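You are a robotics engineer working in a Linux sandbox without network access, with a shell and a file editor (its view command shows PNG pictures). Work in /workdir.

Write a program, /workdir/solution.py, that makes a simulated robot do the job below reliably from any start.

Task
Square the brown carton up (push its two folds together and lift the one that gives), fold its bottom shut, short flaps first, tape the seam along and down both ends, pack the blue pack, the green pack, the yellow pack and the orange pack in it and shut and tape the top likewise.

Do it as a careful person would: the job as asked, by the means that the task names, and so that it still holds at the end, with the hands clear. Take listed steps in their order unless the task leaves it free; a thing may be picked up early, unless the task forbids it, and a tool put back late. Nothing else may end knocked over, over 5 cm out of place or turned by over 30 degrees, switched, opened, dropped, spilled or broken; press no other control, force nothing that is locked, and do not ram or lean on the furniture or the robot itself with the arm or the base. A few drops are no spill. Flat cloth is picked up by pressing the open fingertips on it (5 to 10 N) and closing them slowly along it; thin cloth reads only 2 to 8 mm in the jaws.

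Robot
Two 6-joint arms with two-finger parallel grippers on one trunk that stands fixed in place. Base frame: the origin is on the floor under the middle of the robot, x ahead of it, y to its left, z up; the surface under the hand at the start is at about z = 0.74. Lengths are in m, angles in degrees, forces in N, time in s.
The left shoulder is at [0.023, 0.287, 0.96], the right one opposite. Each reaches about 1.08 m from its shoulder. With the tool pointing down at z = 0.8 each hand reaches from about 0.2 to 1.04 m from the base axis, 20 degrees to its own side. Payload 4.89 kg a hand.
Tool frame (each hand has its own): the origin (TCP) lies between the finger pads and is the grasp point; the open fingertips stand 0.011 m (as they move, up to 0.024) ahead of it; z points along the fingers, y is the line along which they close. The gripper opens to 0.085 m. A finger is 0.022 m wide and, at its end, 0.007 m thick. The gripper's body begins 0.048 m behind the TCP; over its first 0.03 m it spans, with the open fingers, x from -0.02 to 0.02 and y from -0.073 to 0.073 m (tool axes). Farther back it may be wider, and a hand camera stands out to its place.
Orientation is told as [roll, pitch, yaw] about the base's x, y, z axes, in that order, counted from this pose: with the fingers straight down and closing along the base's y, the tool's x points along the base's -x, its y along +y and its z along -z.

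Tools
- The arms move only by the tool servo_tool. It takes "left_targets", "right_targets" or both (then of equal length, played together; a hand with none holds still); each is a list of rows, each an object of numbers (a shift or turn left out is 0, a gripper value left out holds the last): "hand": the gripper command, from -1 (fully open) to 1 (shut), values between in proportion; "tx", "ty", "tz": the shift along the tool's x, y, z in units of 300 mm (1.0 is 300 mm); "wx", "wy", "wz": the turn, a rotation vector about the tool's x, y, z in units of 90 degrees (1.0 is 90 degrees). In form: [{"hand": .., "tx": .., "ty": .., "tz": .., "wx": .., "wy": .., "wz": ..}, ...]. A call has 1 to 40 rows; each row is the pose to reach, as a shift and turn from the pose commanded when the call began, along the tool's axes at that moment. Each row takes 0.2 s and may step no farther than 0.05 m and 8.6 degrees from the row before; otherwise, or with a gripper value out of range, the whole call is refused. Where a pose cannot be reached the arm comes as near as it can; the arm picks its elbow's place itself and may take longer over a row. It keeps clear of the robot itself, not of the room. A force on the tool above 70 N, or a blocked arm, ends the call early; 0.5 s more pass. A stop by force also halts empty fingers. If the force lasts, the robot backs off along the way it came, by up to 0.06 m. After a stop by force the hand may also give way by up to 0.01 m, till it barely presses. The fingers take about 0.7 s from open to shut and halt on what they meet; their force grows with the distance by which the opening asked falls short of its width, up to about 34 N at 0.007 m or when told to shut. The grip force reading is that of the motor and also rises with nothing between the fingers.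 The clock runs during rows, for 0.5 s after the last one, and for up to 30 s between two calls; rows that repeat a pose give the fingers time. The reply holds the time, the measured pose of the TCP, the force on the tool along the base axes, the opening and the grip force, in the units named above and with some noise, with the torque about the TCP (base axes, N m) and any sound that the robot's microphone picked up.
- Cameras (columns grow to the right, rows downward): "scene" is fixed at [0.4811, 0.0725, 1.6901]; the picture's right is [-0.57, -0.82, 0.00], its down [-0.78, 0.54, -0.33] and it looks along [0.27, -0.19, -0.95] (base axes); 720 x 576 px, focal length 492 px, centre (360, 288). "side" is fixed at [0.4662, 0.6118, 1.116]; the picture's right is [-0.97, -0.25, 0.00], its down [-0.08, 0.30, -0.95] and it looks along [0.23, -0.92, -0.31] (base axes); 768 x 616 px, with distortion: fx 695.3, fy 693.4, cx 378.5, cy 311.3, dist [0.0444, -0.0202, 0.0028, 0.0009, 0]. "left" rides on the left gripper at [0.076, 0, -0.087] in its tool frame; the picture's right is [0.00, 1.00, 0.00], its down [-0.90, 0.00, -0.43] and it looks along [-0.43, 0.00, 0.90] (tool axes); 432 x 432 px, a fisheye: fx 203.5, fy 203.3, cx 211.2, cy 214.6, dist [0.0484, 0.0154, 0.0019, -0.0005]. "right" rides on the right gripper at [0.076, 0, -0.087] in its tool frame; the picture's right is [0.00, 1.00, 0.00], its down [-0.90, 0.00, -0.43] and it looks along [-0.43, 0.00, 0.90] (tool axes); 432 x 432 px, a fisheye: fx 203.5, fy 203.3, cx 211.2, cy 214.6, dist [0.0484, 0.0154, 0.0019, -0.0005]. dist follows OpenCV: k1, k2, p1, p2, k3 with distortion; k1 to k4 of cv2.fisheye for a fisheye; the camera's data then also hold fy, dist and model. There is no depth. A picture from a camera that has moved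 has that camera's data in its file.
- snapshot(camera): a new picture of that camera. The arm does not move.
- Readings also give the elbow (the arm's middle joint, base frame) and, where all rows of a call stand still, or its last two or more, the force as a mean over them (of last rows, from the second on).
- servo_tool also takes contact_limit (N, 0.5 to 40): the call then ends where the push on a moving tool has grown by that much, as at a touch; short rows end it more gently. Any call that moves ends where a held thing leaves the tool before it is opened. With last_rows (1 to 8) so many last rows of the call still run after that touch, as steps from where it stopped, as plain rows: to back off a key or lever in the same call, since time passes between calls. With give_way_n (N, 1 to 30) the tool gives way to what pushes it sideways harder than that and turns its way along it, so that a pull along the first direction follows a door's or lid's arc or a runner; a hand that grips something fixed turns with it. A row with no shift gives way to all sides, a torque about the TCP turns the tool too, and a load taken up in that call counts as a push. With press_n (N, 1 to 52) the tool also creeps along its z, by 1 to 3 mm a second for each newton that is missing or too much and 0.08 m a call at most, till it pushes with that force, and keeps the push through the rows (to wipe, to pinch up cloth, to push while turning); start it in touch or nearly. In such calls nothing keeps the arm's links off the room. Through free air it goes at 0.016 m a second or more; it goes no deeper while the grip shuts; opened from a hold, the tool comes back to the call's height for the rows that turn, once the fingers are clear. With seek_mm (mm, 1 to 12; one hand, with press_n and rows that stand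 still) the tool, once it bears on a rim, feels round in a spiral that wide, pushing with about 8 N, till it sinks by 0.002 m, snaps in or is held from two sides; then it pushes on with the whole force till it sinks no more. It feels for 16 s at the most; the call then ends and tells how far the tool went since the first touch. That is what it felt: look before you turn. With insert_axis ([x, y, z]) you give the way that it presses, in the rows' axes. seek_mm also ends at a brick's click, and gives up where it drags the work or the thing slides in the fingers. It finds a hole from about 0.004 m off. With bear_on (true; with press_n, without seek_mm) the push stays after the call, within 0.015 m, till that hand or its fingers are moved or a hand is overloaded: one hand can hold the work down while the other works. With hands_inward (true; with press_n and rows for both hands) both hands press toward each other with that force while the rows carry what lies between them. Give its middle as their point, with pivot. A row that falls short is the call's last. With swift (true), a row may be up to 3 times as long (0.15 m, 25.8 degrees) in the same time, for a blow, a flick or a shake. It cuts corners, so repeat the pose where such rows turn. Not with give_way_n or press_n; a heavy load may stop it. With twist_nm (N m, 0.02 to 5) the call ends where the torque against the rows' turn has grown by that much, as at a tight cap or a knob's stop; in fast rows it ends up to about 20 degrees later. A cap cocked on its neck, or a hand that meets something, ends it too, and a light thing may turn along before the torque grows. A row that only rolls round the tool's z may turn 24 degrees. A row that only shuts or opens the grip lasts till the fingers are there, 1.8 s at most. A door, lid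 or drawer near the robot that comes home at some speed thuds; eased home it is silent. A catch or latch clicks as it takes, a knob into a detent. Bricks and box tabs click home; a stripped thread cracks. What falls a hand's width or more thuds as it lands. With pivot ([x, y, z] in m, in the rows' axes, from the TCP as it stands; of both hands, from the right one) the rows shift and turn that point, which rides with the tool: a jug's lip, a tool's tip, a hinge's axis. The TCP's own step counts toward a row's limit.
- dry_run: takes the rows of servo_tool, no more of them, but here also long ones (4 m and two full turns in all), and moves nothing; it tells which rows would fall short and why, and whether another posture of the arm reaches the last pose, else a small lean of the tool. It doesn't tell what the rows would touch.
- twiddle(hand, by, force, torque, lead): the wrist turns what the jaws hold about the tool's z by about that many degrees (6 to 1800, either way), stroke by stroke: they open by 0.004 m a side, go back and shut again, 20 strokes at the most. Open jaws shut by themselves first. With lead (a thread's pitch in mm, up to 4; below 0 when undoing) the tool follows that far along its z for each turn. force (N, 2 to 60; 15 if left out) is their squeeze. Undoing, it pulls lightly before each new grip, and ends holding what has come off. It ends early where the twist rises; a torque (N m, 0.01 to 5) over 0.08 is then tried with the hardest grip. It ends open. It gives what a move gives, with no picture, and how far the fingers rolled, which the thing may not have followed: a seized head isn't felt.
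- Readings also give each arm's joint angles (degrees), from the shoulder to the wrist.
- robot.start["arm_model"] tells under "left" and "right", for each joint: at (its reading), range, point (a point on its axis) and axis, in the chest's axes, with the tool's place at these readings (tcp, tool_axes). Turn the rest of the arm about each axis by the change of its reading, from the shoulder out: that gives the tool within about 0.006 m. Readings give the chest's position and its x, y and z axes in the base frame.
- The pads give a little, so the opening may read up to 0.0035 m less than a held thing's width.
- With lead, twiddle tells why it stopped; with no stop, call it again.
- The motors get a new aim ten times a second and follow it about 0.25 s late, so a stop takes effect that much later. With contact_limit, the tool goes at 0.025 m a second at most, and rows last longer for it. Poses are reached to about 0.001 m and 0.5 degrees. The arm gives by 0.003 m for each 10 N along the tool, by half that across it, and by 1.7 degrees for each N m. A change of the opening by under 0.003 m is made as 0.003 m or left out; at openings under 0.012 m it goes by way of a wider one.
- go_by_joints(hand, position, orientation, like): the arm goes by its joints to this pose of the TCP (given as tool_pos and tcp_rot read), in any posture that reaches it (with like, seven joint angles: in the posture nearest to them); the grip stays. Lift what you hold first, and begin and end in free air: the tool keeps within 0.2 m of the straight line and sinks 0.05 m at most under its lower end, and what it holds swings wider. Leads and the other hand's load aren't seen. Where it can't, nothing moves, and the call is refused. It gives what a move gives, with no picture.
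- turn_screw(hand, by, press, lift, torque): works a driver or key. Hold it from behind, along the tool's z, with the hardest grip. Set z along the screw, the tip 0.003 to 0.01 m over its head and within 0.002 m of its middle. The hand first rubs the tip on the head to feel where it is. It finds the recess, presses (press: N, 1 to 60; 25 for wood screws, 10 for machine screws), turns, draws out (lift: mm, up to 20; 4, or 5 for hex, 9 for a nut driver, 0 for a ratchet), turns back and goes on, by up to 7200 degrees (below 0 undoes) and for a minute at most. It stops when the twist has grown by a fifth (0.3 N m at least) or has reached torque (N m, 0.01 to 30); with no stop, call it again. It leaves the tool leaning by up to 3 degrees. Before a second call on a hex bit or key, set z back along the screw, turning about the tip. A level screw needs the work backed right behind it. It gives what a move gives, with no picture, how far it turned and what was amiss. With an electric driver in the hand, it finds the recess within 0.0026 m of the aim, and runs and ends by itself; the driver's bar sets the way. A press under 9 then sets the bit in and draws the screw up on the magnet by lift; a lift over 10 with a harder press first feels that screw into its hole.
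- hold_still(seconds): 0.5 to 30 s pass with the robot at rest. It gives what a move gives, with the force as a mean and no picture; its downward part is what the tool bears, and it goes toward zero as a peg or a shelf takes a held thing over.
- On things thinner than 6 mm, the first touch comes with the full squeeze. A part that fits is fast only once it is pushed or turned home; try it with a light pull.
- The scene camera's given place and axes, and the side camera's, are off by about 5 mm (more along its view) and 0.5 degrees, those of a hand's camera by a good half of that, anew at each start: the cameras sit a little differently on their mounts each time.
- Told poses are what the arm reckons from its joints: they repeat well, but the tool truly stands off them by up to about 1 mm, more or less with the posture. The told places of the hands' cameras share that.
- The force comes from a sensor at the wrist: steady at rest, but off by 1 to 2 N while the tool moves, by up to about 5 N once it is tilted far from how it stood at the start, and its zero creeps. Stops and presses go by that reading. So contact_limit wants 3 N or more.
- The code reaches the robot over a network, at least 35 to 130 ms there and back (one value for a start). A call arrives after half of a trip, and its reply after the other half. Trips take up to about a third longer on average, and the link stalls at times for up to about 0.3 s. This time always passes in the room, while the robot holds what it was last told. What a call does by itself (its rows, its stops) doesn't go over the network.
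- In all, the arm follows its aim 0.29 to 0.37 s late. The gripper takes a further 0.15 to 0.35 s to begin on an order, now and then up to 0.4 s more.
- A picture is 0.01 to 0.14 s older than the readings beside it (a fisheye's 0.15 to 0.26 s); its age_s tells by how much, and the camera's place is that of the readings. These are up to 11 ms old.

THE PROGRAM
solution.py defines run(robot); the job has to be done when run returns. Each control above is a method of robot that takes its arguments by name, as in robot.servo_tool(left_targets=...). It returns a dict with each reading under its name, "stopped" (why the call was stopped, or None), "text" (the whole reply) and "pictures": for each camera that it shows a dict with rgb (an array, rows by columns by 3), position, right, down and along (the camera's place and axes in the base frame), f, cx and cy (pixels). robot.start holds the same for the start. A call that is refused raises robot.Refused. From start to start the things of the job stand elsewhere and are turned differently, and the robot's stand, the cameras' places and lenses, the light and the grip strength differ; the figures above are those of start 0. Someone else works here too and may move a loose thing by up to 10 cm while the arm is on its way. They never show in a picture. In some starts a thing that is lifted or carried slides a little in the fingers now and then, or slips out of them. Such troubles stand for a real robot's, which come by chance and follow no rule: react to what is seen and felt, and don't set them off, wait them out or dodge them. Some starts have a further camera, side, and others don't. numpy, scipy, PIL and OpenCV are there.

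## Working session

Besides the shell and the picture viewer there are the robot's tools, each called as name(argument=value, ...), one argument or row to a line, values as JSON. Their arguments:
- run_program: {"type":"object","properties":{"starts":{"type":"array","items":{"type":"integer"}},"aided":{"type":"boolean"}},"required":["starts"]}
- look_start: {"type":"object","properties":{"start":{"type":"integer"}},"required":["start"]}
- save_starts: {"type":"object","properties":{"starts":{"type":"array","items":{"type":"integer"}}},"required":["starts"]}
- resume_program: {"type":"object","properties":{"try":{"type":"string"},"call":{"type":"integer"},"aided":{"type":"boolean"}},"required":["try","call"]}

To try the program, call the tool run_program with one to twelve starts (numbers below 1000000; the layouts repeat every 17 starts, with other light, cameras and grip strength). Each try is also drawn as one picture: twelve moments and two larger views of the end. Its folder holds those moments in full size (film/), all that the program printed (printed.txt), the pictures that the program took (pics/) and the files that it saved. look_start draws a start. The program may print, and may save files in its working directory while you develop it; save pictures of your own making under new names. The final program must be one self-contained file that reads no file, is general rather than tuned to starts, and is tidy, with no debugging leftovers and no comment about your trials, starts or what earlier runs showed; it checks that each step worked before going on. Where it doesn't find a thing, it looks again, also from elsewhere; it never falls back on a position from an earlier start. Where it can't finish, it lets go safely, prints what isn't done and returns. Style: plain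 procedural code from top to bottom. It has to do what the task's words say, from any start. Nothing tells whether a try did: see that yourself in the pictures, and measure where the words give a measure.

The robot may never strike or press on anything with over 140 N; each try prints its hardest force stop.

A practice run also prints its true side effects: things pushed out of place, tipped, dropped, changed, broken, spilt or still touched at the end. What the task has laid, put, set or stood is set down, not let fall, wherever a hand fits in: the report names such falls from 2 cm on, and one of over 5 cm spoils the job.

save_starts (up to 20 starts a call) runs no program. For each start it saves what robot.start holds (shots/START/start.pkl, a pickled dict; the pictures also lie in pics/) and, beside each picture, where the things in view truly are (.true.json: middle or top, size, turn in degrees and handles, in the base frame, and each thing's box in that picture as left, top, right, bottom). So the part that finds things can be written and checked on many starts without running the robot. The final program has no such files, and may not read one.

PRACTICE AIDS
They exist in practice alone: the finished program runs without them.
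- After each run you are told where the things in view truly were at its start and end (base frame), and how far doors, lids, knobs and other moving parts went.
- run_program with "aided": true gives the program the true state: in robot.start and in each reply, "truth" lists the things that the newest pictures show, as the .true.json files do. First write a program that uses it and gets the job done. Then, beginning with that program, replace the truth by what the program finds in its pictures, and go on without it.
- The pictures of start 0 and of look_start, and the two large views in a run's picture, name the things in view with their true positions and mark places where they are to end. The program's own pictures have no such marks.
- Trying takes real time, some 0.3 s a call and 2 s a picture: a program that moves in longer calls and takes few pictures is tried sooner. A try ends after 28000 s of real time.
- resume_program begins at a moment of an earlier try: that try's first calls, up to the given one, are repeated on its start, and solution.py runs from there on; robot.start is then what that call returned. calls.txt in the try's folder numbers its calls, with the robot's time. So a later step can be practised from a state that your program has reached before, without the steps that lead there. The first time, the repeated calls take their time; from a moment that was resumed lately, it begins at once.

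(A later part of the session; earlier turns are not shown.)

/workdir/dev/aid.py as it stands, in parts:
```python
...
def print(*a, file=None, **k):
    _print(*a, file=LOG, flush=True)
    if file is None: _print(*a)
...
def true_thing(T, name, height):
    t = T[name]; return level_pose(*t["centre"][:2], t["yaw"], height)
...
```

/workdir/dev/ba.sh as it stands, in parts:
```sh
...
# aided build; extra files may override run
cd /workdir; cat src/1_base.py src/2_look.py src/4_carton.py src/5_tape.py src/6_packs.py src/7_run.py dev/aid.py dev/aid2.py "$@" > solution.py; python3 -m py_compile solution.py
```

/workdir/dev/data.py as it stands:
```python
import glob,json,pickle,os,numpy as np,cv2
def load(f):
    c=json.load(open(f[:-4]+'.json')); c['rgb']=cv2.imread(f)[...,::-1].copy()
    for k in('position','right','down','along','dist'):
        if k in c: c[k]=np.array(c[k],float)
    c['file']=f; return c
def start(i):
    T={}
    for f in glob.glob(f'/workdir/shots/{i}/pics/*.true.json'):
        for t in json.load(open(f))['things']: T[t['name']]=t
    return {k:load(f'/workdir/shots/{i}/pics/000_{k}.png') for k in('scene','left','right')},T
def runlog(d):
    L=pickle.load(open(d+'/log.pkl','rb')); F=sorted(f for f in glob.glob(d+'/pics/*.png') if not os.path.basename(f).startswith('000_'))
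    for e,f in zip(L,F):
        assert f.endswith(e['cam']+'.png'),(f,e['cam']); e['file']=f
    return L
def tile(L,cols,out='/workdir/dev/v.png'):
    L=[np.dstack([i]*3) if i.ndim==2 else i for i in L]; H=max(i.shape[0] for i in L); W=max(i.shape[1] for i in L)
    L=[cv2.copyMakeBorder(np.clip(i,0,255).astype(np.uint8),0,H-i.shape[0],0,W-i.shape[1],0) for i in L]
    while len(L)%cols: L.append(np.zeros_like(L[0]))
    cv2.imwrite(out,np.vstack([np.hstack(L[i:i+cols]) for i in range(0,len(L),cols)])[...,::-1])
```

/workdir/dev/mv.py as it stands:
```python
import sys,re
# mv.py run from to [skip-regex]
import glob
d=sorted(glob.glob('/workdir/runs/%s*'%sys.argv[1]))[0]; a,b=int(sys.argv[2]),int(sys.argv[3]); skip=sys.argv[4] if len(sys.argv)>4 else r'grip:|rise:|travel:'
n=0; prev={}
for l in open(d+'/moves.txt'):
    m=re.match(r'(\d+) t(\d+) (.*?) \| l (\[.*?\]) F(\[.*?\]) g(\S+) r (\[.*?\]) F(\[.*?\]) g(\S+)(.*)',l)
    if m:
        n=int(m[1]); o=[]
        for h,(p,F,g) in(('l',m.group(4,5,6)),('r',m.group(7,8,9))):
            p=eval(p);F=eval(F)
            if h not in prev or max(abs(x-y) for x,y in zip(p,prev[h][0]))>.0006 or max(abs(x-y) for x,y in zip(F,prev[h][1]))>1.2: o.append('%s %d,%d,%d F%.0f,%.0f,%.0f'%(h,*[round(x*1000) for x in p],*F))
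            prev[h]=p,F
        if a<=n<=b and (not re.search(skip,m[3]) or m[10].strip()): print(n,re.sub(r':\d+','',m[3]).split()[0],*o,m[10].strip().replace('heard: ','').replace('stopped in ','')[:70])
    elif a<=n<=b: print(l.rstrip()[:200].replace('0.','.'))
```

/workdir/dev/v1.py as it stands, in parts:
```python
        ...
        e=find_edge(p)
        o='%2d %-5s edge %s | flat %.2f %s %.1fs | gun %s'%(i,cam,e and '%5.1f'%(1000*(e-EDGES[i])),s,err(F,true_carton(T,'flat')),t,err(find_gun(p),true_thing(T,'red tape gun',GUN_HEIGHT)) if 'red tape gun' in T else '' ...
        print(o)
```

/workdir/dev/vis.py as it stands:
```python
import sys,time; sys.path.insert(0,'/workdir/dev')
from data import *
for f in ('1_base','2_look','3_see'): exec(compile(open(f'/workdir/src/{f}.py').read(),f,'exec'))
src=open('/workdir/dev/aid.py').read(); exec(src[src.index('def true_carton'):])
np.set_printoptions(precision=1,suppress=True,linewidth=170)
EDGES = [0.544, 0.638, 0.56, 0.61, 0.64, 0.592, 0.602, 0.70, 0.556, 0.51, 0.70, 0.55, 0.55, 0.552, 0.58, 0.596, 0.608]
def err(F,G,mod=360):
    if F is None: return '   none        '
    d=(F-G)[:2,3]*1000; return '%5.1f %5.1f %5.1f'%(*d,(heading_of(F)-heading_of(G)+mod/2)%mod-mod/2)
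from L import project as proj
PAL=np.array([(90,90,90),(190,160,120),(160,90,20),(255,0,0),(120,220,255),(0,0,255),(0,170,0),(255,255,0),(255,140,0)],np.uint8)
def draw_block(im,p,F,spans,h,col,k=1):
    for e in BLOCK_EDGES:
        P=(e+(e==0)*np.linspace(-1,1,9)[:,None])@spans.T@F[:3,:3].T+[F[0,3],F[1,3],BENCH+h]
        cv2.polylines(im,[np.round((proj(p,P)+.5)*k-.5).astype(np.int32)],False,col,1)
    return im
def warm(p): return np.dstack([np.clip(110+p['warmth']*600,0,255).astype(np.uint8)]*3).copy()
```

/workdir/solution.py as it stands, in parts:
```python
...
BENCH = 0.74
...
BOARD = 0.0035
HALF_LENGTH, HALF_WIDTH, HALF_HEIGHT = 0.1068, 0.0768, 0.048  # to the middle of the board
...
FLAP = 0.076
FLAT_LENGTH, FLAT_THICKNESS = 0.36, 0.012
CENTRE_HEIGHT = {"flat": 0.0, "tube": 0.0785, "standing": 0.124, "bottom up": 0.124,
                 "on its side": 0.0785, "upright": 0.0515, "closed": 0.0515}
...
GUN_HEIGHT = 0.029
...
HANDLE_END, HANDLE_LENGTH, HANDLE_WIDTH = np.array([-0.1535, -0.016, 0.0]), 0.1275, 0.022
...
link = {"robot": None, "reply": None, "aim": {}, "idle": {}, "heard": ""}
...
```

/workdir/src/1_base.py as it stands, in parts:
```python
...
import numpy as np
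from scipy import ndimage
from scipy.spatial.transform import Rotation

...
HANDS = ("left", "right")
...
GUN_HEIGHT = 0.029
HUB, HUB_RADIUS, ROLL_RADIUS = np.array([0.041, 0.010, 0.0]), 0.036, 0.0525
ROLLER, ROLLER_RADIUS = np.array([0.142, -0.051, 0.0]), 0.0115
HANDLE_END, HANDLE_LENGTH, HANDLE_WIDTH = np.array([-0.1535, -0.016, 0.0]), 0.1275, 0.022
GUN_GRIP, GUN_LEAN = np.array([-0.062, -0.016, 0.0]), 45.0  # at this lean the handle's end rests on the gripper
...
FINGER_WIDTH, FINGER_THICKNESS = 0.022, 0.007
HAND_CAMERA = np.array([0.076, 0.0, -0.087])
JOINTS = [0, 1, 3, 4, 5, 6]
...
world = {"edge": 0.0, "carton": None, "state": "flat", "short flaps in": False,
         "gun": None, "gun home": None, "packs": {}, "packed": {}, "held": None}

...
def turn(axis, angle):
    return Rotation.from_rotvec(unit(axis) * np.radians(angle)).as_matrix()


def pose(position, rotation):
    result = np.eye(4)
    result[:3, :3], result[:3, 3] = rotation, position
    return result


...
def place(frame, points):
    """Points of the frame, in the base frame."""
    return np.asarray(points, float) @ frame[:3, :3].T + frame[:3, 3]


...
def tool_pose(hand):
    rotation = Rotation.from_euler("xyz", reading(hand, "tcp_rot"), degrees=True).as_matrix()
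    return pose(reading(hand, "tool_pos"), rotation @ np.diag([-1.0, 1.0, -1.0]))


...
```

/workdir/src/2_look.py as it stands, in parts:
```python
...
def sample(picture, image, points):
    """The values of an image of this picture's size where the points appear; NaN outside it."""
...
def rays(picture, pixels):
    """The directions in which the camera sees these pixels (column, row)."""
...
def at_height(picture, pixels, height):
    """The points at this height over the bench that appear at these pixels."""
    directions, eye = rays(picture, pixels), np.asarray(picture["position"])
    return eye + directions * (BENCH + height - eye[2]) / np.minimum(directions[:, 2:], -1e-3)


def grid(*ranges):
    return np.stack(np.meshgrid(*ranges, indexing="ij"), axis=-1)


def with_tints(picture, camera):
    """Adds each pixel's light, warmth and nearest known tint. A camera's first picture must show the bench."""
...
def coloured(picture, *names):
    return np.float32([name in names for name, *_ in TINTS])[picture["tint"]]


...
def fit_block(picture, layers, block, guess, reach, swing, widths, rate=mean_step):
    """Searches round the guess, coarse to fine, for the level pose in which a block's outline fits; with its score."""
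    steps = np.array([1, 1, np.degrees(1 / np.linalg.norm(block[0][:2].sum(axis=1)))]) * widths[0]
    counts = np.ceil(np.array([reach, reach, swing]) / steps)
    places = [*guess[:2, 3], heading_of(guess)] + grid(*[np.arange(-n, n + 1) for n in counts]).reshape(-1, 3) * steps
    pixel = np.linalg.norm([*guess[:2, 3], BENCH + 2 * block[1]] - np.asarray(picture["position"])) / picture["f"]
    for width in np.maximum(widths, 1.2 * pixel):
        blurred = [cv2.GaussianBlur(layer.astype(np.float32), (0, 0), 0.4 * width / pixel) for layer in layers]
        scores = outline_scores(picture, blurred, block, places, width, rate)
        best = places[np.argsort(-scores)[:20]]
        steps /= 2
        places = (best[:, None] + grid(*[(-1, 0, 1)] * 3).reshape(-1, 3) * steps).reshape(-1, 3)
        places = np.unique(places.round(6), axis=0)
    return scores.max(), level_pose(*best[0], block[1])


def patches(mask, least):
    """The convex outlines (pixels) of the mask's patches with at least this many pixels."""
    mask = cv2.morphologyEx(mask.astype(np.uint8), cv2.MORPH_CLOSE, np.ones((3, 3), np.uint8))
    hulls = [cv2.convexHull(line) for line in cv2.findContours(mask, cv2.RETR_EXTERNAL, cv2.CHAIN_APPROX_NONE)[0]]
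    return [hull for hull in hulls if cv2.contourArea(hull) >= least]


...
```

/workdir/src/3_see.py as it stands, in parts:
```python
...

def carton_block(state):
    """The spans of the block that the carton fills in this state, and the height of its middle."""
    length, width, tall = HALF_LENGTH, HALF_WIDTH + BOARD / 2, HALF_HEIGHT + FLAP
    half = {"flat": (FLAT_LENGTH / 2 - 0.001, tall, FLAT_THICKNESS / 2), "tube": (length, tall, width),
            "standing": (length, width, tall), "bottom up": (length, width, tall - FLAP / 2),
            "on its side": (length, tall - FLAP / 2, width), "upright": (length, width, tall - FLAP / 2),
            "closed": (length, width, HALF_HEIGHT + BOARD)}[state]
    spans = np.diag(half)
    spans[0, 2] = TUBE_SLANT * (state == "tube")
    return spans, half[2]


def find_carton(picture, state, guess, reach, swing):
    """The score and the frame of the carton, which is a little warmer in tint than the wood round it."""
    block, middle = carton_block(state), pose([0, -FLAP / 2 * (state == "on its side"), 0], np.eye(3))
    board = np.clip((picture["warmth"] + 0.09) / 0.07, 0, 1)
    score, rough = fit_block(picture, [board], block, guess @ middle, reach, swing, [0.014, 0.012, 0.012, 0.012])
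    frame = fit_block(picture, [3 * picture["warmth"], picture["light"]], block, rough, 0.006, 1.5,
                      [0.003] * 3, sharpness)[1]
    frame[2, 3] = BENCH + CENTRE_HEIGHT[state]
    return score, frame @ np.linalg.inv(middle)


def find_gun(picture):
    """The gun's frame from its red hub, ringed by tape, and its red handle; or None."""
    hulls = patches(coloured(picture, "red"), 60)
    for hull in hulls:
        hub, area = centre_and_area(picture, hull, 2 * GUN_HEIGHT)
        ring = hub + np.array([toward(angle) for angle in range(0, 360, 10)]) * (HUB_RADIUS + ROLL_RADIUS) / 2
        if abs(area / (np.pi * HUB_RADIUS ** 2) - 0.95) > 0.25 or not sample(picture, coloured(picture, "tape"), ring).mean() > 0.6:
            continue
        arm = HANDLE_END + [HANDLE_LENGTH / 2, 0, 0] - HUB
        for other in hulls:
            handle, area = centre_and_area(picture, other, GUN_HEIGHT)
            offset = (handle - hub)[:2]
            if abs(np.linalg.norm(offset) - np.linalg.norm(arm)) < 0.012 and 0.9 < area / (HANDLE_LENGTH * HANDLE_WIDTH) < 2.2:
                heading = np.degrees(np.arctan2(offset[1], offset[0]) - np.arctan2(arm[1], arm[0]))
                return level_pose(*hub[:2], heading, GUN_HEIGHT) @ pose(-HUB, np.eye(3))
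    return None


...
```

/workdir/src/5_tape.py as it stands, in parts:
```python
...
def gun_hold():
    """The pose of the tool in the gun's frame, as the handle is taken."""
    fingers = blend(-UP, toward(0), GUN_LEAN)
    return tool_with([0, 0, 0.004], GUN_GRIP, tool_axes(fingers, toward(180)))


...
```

View /workdir/dev/v.png

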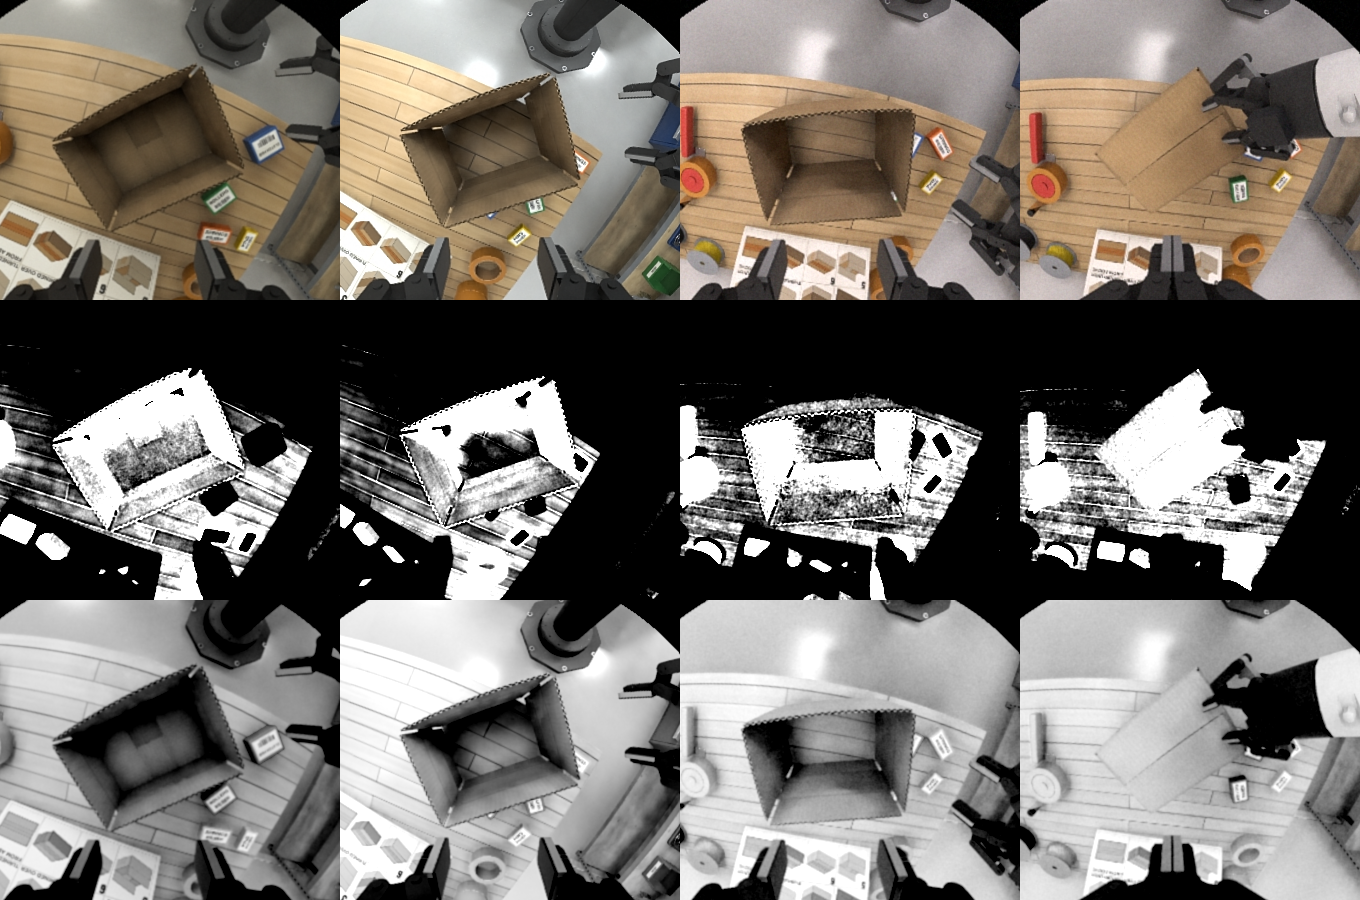

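```bash
cd /workdir; python3 - <<'E'
p='src/3_see.py'; s=open(p).read()
a=s.index('def carton_block'); b=s.index('def find_gun')
s=s[:a]+'''def carton_block(state):
    """The block that the carton fills in this state; of an open carton, only the rim."""
    length, width, tall = HALF_LENGTH, HALF_WIDTH + BOARD / 2, HALF_HEIGHT + FLAP
    if state in ("standing", "upright"):
        return np.diag([length - 0.001, width, 0.0001]), CENTRE_HEIGHT[state] + tall
    half = {"flat": (FLAT_LENGTH / 2 - 0.001, tall, FLAT_THICKNESS / 2), "tube": (length, tall, width),
            "bottom up": (length, width, tall - FLAP / 2), "on its side": (length, tall - FLAP / 2, width),
            "closed": (length, width, HALF_HEIGHT + BOARD)}[state]
    spans = np.diag(half)
    spans[0, 2] = TUBE_SLANT * (state == "tube")
    return spans, half[2]


def find_carton(picture, state, guess, reach, swing):
    """The score and the frame of the carton: its board is a little warmer and darker than the wood, its inside dark."""
    block, middle = carton_block(state), pose([0, -FLAP / 2 * (state == "on its side"), 0], np.eye(3))
    brown = coloured(picture, "wood", "tape")
    around = guess[:3, 3] * [1, 1, 0] + grid(np.arange(-0.1, 0.2, 0.01), np.arange(-0.25, 0.25, 0.01), [BENCH])
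    shade = np.percentile(sample(picture, picture["light"], around)[sample(picture, brown, around) > 0.9], 70) - picture["light"]
    if state in ("standing", "upright"):
        layer = np.clip(shade / 0.4 - 0.3, 0, 1) * (picture["warmth"] > -0.31)
    else:
        layer = np.clip((picture["warmth"] + 0.08) / 0.1 + np.clip(shade, -0.3, 0.3) / 0.45, 0, 1) * brown
    score, rough = fit_block(picture, [layer], block, guess @ middle, reach, swing, [0.014, 0.012, 0.011, 0.01])
    frame = fit_block(picture, [3 * picture["warmth"], picture["light"]], block, rough, 0.006, 1.5,
                      [0.003] * 3, sharpness)[1]
    frame[2, 3] = BENCH + CENTRE_HEIGHT[state]
    return score, frame @ np.linalg.inv(middle)


'''+s[b:]
open(p,'w').write(s)
p='src/2_look.py'; s=open(p).read()
s=s.replace("BENCH + 2 * block[1]]","BENCH + block[1] + block[0][2, 2]]")
open(p,'w').write(s)
E
cd dev; python3 v2.py | grep -v "^      " | cut -c1-110
```

```text
start0 0 scene gun True edge 0.5460000000000002
start0 1 right gun  -6.3  -3.9   0.2 edge 0.5520000000000002
start0 2 flat        0.46   0.5  -3.9  -1.5 | in box frame [3.7643 1.1939] tube 0.47
start0 4 flat        0.51   0.2  -3.6  -0.2 | in box frame [3.6267 0.3202] tube 0.38
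start0 6 flat        0.47   1.1  -4.4  -0.7 | in box frame [4.429 1.13 ] tube 0.38
start0 8 tube        0.55  -0.6  -1.9  -0.4 | in box frame [ 1.8714 -0.6528] flat 0.37 stan 0.18
start0 10 tube        0.54   2.3  -2.5  -0.8 | in box frame [2.468  2.2584] flat 0.35 stan 0.09
start0 12 standing    0.44   0.9  -2.7  -0.3 | in box frame [ 2.5041 -1.2607] tube 0.39
start0 14 standing    0.43   1.6  -2.9  -0.3 | in box frame [ 3.1747 -0.8863] tube 0.39
start0 16 bottom up   0.53  -1.1  -3.5  -0.4 | in box frame [ 1.7014 -3.2761] on i 0.50 stan 0.17
start0 18 right gun  -7.0  -4.5   0.7 edge 0.5520000000000002
start0 23 bottom up   0.61  -2.1  -0.9   0.1 | in box frame [-0.8733 -2.174 ] on i 0.54 stan 0.17
start0 25 bottom up   0.61  -1.5  -2.4  -0.1 | in box frame [ 0.6014 -2.8011] on i 0.54 stan 0.20
start0 27 bottom up   0.59  -0.8  -3.2  -0.6 | in box frame [ 3.1265 -1.0778] on i 0.53 stan 0.15
start0 29 on its side 0.52   0.2  -0.1   0.1 | in box frame [0.104  0.1655] bott 0.48 upri 0.15
start0 31 on its side 0.53   0.1  -1.4  -0.2 | in box frame [1.3637 0.095 ] bott 0.48 upri 0.15
start0 33 upright     0.54  -0.2  -1.9  -1.0 | in box frame [ 1.1918 -1.5078] on i 0.61
start0 35 upright     0.66   0.0  -2.7  -0.9 | in box frame [ 1.9156 -1.8975] on i 0.58
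start10 0 scene gun True edge 0.6940000000000003
start10 1 right gun    none         edge 0.7040000000000003
start10 2 flat        0.49  -0.4  -0.2  -0.2 | in box frame [ 0.012  -0.4675] tube 0.40
start10 4 flat        0.51   3.5  -2.2  -0.8 | in box frame [2.3329 3.3413] tube 0.33
start10 6 flat        0.53   3.0  -2.8  -1.1 | in box frame [2.9547 2.825 ] tube 0.35
start10 8 flat        0.51   3.8  -2.3  -0.0 | in box frame [2.4088 3.6867] tube 0.33
start10 10 tube        0.53   1.8  -0.4  -0.9 | in box frame [0.5403 1.7871] flat 0.37 stan 0.13
start10 12 tube        0.53   2.1   0.1  -0.5 | in box frame [0.0294 2.1389] flat 0.37 stan 0.12
start10 14 standing    0.55   2.7   0.8   1.0 | in box frame [-0.1221  2.8136] tube 0.29
start10 16 standing    0.36   2.4   0.1   0.9 | in box frame [0.4797 2.3626] tube 0.31
start10 18 standing    0.53   1.8   1.8   1.0 | in box frame [0.0538 2.5288] tube 0.44
start10 20 bottom up   0.43  -0.4   0.7   1.2 | in box frame [-0.7627  0.1782] on i 0.42 stan 0.12
start10 22 right gun True edge None
start6 0 scene gun True edge 0.6020000000000002
start6 1 right gun  -6.3  -0.9   1.3 edge 0.6100000000000002
start6 2 flat        0.52   5.5   3.3  -1.6 | in box frame [-6.1166  1.9094] tube 0.37
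start6 4 flat        0.53   3.7   5.4   0.3 | in box frame [-5.5077  3.5264] tube 0.43
start6 6 tube        0.53   4.9   5.7  -1.1 | in box frame [-5.8824  4.6767] flat 0.35 stan 0.12
start6 8 tube        0.54   4.4   5.6  -0.9 | in box frame [-5.777   4.2609] flat 0.36 stan 0.12
start6 10 standing    0.74   1.0   3.7   1.6 | in box frame [-1.8688  3.293 ] tube 0.36
start6 12 standing    0.61   0.8   3.9   1.7 | in box frame [-2.1338  3.3777] tube 0.44
start6 14 bottom up   0.55  -0.7   2.4   0.2 | in box frame [-2.1715  1.2198] on i 0.50 stan 0.14
start6 16 right gun True edge 0.6520000000000002
```

```bash
cd /workdir/dev; cat > v6.py <<'E'
from vis import *
L=runlog('/workdir/runs/025_start0'); link['board']={}
for i,e in enumerate(L[:22]):
    p=with_tints(load(e['file']),e['cam'])
    if i in (1,18,19):
        G=true_thing(e['truth'],'red tape gun',GUN_HEIGHT); print(i,e['truth']['red tape gun'],'eye',place(np.linalg.inv(G),p['position'])*1000)
        for h in patches(coloured(p,'red'),60):
            for z in (.045,.058):
                P=place(np.linalg.inv(G),at_height(p,h,z))*1000; print('   z',z,P.min(0)[:2],P.max(0)[:2],(P.min(0)+P.max(0))[:2]/2)
    if i in (20,21):
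        h=max(patches(coloured(p,'red'),60),key=cv2.contourArea); print(i,h.min((0,1)),h.max((0,1)),e['truth'].get('red tape gun'), place(np.linalg.inv(e['tool']['right']),p['position']))
E
python3 v6.py; grep -n "gun" ../runs/025_start0/printed.txt | head; python3 mv.py 025 104 139 | cut -c1-170
```

```text
1 {'name': 'red tape gun', 'centre': [0.768, -0.574, 0.769], 'size': [0.307, 0.125, 0.058], 'yaw': 5.0, 'tilt': 0, 'foot_top_z': [0.74, 0.798], 'handles': [[0.676, -0.598, 0.769]]} eye [ -9.0988 -13.3578 367.5   ]
   z 0.045 [ -0.2415 -28.8769] [72.4593 44.0758] [36.1089  7.5994]
   z 0.058 [ -0.5691 -28.303 ] [69.443  41.9516] [34.4369  6.8243]
   z 0.045 [-150.7371  -29.6568] [-23.8269  -7.4564] [-87.282  -18.5566]
   z 0.058 [-145.4987  -29.054 ] [-23.2822  -7.6747] [-84.3904 -18.3643]
18 {'name': 'red tape gun', 'centre': [0.768, -0.574, 0.769], 'size': [0.307, 0.125, 0.058], 'yaw': 5.0, 'tilt': 0, 'foot_top_z': [0.74, 0.798], 'handles': [[0.676, -0.598, 0.769]]} eye [-29.1462   8.7736 298.5   ]
   z 0.045 [ -0.1744 -30.7172] [73.6393 43.4852] [36.7324  6.384 ]
   z 0.058 [ -1.5076 -28.8999] [68.9093 41.8879] [33.7009  6.494 ]
   z 0.045 [-152.1943  -29.7845] [-25.5772  -7.1454] [-88.8857 -18.465 ]
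   z 0.058 [-146.5319  -28.0102] [-25.7415  -6.4128] [-86.1367 -17.2115]
19 {'name': 'red tape gun', 'centre': [0.768, -0.574, 0.769], 'size': [0.307, 0.125, 0.058], 'yaw': 5.0, 'tilt': 0, 'foot_top_z': [0.74, 0.798], 'handles': [[0.676, -0.598, 0.769]]} eye [-178.6734  -15.9884  109.2   ]
   z 0.045 [ 16.4376 -30.8302] [87.4555 45.962 ] [51.9466  7.5659]
   z 0.058 [-10.7774 -28.76  ] [50.3345 37.3209] [19.7786  4.2804]
   z 0.045 [-156.8749  -30.0349] [-27.9359  -8.9402] [-92.4054 -19.4876]
   z 0.058 [-159.9154  -28.0756] [-48.9615  -9.9234] [-104.4385  -18.9995]
20 [127 131] [277 332] {'name': 'red tape gun', 'centre': [0.856, -0.311, 1.108], 'size': [0.307, 0.125, 0.058], 'yaw': -10.0, 'tilt': 90, 'foot_top_z': [0.954, 1.262], 'handles': [[0.843, -0.298, 1.202]]} [ 0.0757  0.0005 -0.0866]
21 [127 131] [277 332] {'name': 'red tape gun', 'centre': [0.841, -0.296, 1.007], 'size': [0.307, 0.125, 0.058], 'yaw': 131.0, 'tilt': 90, 'foot_top_z': [0.853, 1.161], 'handles': [[0.829, -0.284, 1.1]]} [ 0.0755  0.0008 -0.0859]
1:   >> gun [ 0.768 -0.574  0.769] 5.0 0.544
10:   >> gun [ 0.768 -0.574  0.769] 5.0
11:   >> gun centre in nominal gun frame [-0.001   0.0006  0.0001] -10.0 90
12:   >> gun centre in nominal gun frame [-0.0009  0.0005  0.0003] 131.0 90
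13:   >> gun centre in nominal gun frame [ 0.0001  0.0015 -0.0011] 4.0 1
105 take_gun r 706,-594,816 F2,0,-0 
106 take_gun r 706,-594,772 F2,0,-1 
108 take_gun r 705,-595,801 F2,0,-5 
   >> gun centre in nominal gun frame [-.001   .0006  .0001] -1.0 90
112 roll r 827,-287,1071 F1,-1,-4 
   >> gun centre in nominal gun frame [-.0009  .0005  .0003] 131.0 90
114 roll r 824,-283,1066 F1,-1,-5 
115 roll r 809,-269,1066 F3,-3,-4 
116 bear r 807,-267,1066 F4,-4,-5 
117 bear r 806,-266,1067 F4,-5,-5 
118 bear r 805,-265,1066 F5,-4,-5 
119 roll l 637,-92,936 F-2,-1,14 r 728,-190,1129 F2,-0,0 rip, rip, rip
120 roll r 677,-138,1125 F2,-0,2 rip, rip
121 lay_strip l 622,-77,969 F0,-1,-1 
123 lay_strip l 711,-70,952 F-1,-1,-2 
124 lay_strip l 711,-70,940 F-0,-1,-2 
125 bear l 710,-69,938 F-1,-1,2 
126 bear l 710,-69,937 F-2,-1,8 
127 bear l 710,-69,937 F-3,-1,11 
128 roll r 534,3,1081 F3,0,-2 rip, rip, rip
129 roll r 508,28,998 F0,4,-5 rip, rip
130 roll r 523,13,1018 F0,4,-6 
131 roll r 533,3,1029 F0,3,-6 
132 roll r 542,-5,1038 F-2,5,-6 snap
133 roll r 518,19,1044 F2,0,-6 
134 lay_strip r 509,27,1136 F2,0,-5 
   >> gun centre in nominal gun frame [ .0001  .0015 -.0011] 4.0 1
139 put_gun_back r 704,-595,798 F2,0,-5 
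```

```bash
cd /workdir/dev; sed -n 14,15p ../runs/025_start0/printed.txt | cut -c1-600; ls ../runs/025_start0 ../runs/025_start0/film; cat > v7.py <<'E'
from vis import *
from scipy.optimize import least_squares
exec(open('/workdir/src/5_tape.py').read())
L=runlog('/workdir/runs/025_start0'); link['board']={}
def fit(p,tool,free):
    hull=max(patches(coloured(p,'red'),60),key=cv2.contourArea)
    line=cv2.findContours(cv2.fillConvexPoly(np.zeros(p['light'].shape,np.uint8),hull,1),cv2.RETR_EXTERNAL,cv2.CHAIN_APPROX_NONE)[0][0][::6]
    pts=p['position']+rays(p,line)[:,None]*np.arange(.012,.09,.0005)[:,None]
    pts=place(gun_hold()@np.linalg.inv(tool),pts)
    def res(q):
        w,h,r=q[4:] if free else free0
        F=pose(HANDLE_END+q[:3]/1000,turn([0,1,0],q[3])); P=place(np.linalg.inv(F),pts)-[.06,0,0]
        d=abs(P)-(np.array([.06,w/2000,h/2000])-r/1000)
        return ((np.linalg.norm(np.maximum(d,0),axis=-1)+np.minimum(d.max(-1),0)).min(1)-r/1000)*1000
    o=least_squares(res,np.r_[0,0,0,0,[21,32,4] if free else []],diff_step=None,loss='soft_l1',f_scale=.2); return o.x,np.sqrt((o.fun**2).mean())
np.set_printoptions(precision=2)
for i,e in enumerate(L[:23]):
    p=with_tints(load(e['file']),e['cam'])
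    if i in (20,21,22):
        t=time.time(); print(i,fit(p,e['tool']['right'],True),time.time()-t)
        for free0 in ([21,32,4],[22,32,4],[22,32,5]): print('    ',free0,fit(p,e['tool']['right'],False))
E
python3 v7.py
```

```text
   >> carton bottom up [ 0.7059 -0.1611  0.8641] -44.5 err [ 0.0011 -0.0003  0.0001] 0.2 {'backB': 90.2, 'frontB': 90.2, 'rightB': 89.9, 'leftB': 89.9, 'right wall': 88.3, 'backT': 1.0, 'frontT': 1.0}
   >> [{'name': 'yellow plug', 'centre': [0.812, -0.885, 0.746], 'size': [0.013, 0.013, 0.048], 'yaw': -90.0, 'tilt': 90, 'foot_top_z': [0.74, 0.753]}, {'name': 'yellow lead', 'centre': [0.688, -0.91, 0.743], 'corners': [[0.79, -0.885, 0.746], [0.602, -0.892, 0.742], [0.602, -0.928, 0.742], [0.79, -0.935, 0.746]], 'top_z': 0.746}, {'name': 'black cable reel', 'centre': [1.081, -0.77, 0.775], 'size': [0.13, 0.124, 0.07], 'yaw': 0.0, 'tilt': 0, 'foot_top_z': [0.74, 0.81]}, {'name': 'yellow cable reel', 'centre': [1.151, -0.62, 0.775], 'size': [0.13, 0.124, 0.07], 'yaw': 0.0, 'tilt': 0, 'foot_top
../runs/025_start0:
calls.txt
film
film.png
log.pkl
moves.txt
pics
printed.txt
solution.py

../runs/025_start0/film:
00_0s.png
01_26s.png
02_50s.png
03_82s.png
04_120s.png
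05_140s.png
06_188s.png
07_241s.png
08_310s.png
09_361s.png
10_390s.png
11_422s.png
20 (array([-4.01, -0.86,  1.64, -1.71, 19.26, 29.95,  5.35]), np.float64(0.06581978754936364)) 0.49233460426330566
     [21, 32, 4] (array([-0.58, -1.02,  1.26,  0.85]), np.float64(0.22704904376654297))
     [22, 32, 4] (array([ 0.31, -1.05,  1.64,  3.51]), np.float64(0.3765612005644952))
     [22, 32, 5] (array([-0.57, -1.03,  1.84,  3.82]), np.float64(0.3182888474445262))
21 (array([-2.2 , -0.64,  0.88, -1.57, 20.14, 31.43,  5.45]), np.float64(0.08422092439000721)) 0.71099853515625
     [21, 32, 4] (array([ 0.05, -0.71,  0.96,  1.12]), np.float64(0.22487925199750797))
     [22, 32, 4] (array([ 0.87, -0.73,  1.37,  4.05]), np.float64(0.3846656662179483))
     [22, 32, 5] (array([ 0.01, -0.72,  1.55,  4.09]), np.float64(0.3331506798309852))
22 (array([-6.21, -1.9 ,  2.53,  0.23, 16.88, 26.39,  4.73]), np.float64(0.11116197603405019)) 0.3387150764465332
     [21, 32, 4] (array([ 0.07, -2.17,  1.43,  3.4 ]), np.float64(0.2730757518640989))
     [22, 32, 4] (array([ 0.92, -2.13,  1.82,  5.72]), np.float64(0.4399007974559138))
     [22, 32, 5] (array([ 0.04, -2.13,  2.04,  5.91]), np.float64(0.39047273002489685))
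```

```bash
cd /workdir/dev; python3 - <<'E'
from vis import *
np.set_printoptions(precision=4)
for i in (0,3,9):
    s=pickle.load(open(f'/workdir/shots/{i}/start.pkl','rb')); link['reply']=s
    for h in HANDS:
        p=s['pictures'][h]; T=np.linalg.inv(tool_pose(h)); print(i,h,place(T,p['position']),T[:3,:3]@p['down'],T[:3,:3]@p['along'],p['cx'],p['cy'],p['f'], type(p['position']), p.get('model'))
E
cd /workdir; python3 - <<'E'
p='src/1_base.py'; s=open(p).read()
s=s.replace("np.array([0.041, 0.010, 0.0]), 0.036","np.array([0.035, 0.010, 0.0]), 0.036")
s=s.replace("HANDLE_END, HANDLE_LENGTH, HANDLE_WIDTH = np.array([-0.1535, -0.016, 0.0]), 0.1275, 0.022",
"HANDLE_END, HANDLE_SIZE, HANDLE_ROUNDING = np.array([-0.1535, -0.016, 0.0]), np.array([0.1275, 0.0207, 0.032]), 0.0055")
s=s.replace("HAND_CAMERA = np.array([0.076, 0.0, -0.087])","HAND_CAMERA, CAMERA_TILT = np.array([0.076, 0.0, -0.087]), 25.6")
s=s.replace("from scipy import ndimage\n","from scipy import ndimage, optimize\n")
s=s.replace('"gun": None, "gun home": None,','"gun": None, "gun home": None, "handle as taken": None,')
open(p,'w').write(s)
E
```

```text
0 left [ 0.0776 -0.0012 -0.0854] [-0.9035 -0.0006 -0.4287] [-0.4287 -0.0009  0.9035] 211.2 214.6 203.5 <class 'numpy.ndarray'> fisheye
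0 right [ 0.0761 -0.0007 -0.0858] [-0.9034 -0.001  -0.4288] [-0.4289 -0.0011  0.9034] 211.2 214.6 203.5 <class 'numpy.ndarray'> fisheye
3 left [ 0.0751 -0.0001 -0.0858] [-0.9029 -0.0006 -0.4298] [-0.4298 -0.0007  0.9029] 211.2 214.6 203.5 <class 'numpy.ndarray'> fisheye
3 right [ 0.0764  0.0006 -0.086 ] [-0.9027 -0.0008 -0.4303] [-0.4303 -0.0001  0.9027] 211.2 214.6 203.5 <class 'numpy.ndarray'> fisheye
9 left [ 0.0764 -0.0016 -0.0853] [-0.9025  0.0012 -0.4306] [-0.4306 -0.0012  0.9025] 211.2 214.6 203.5 <class 'numpy.ndarray'> fisheye
9 right [ 0.0754 -0.0004 -0.0858] [-0.9024  0.0003 -0.4312] [-0.4312 -0.0018  0.9023] 211.2 214.6 203.5 <class 'numpy.ndarray'> fisheye
```

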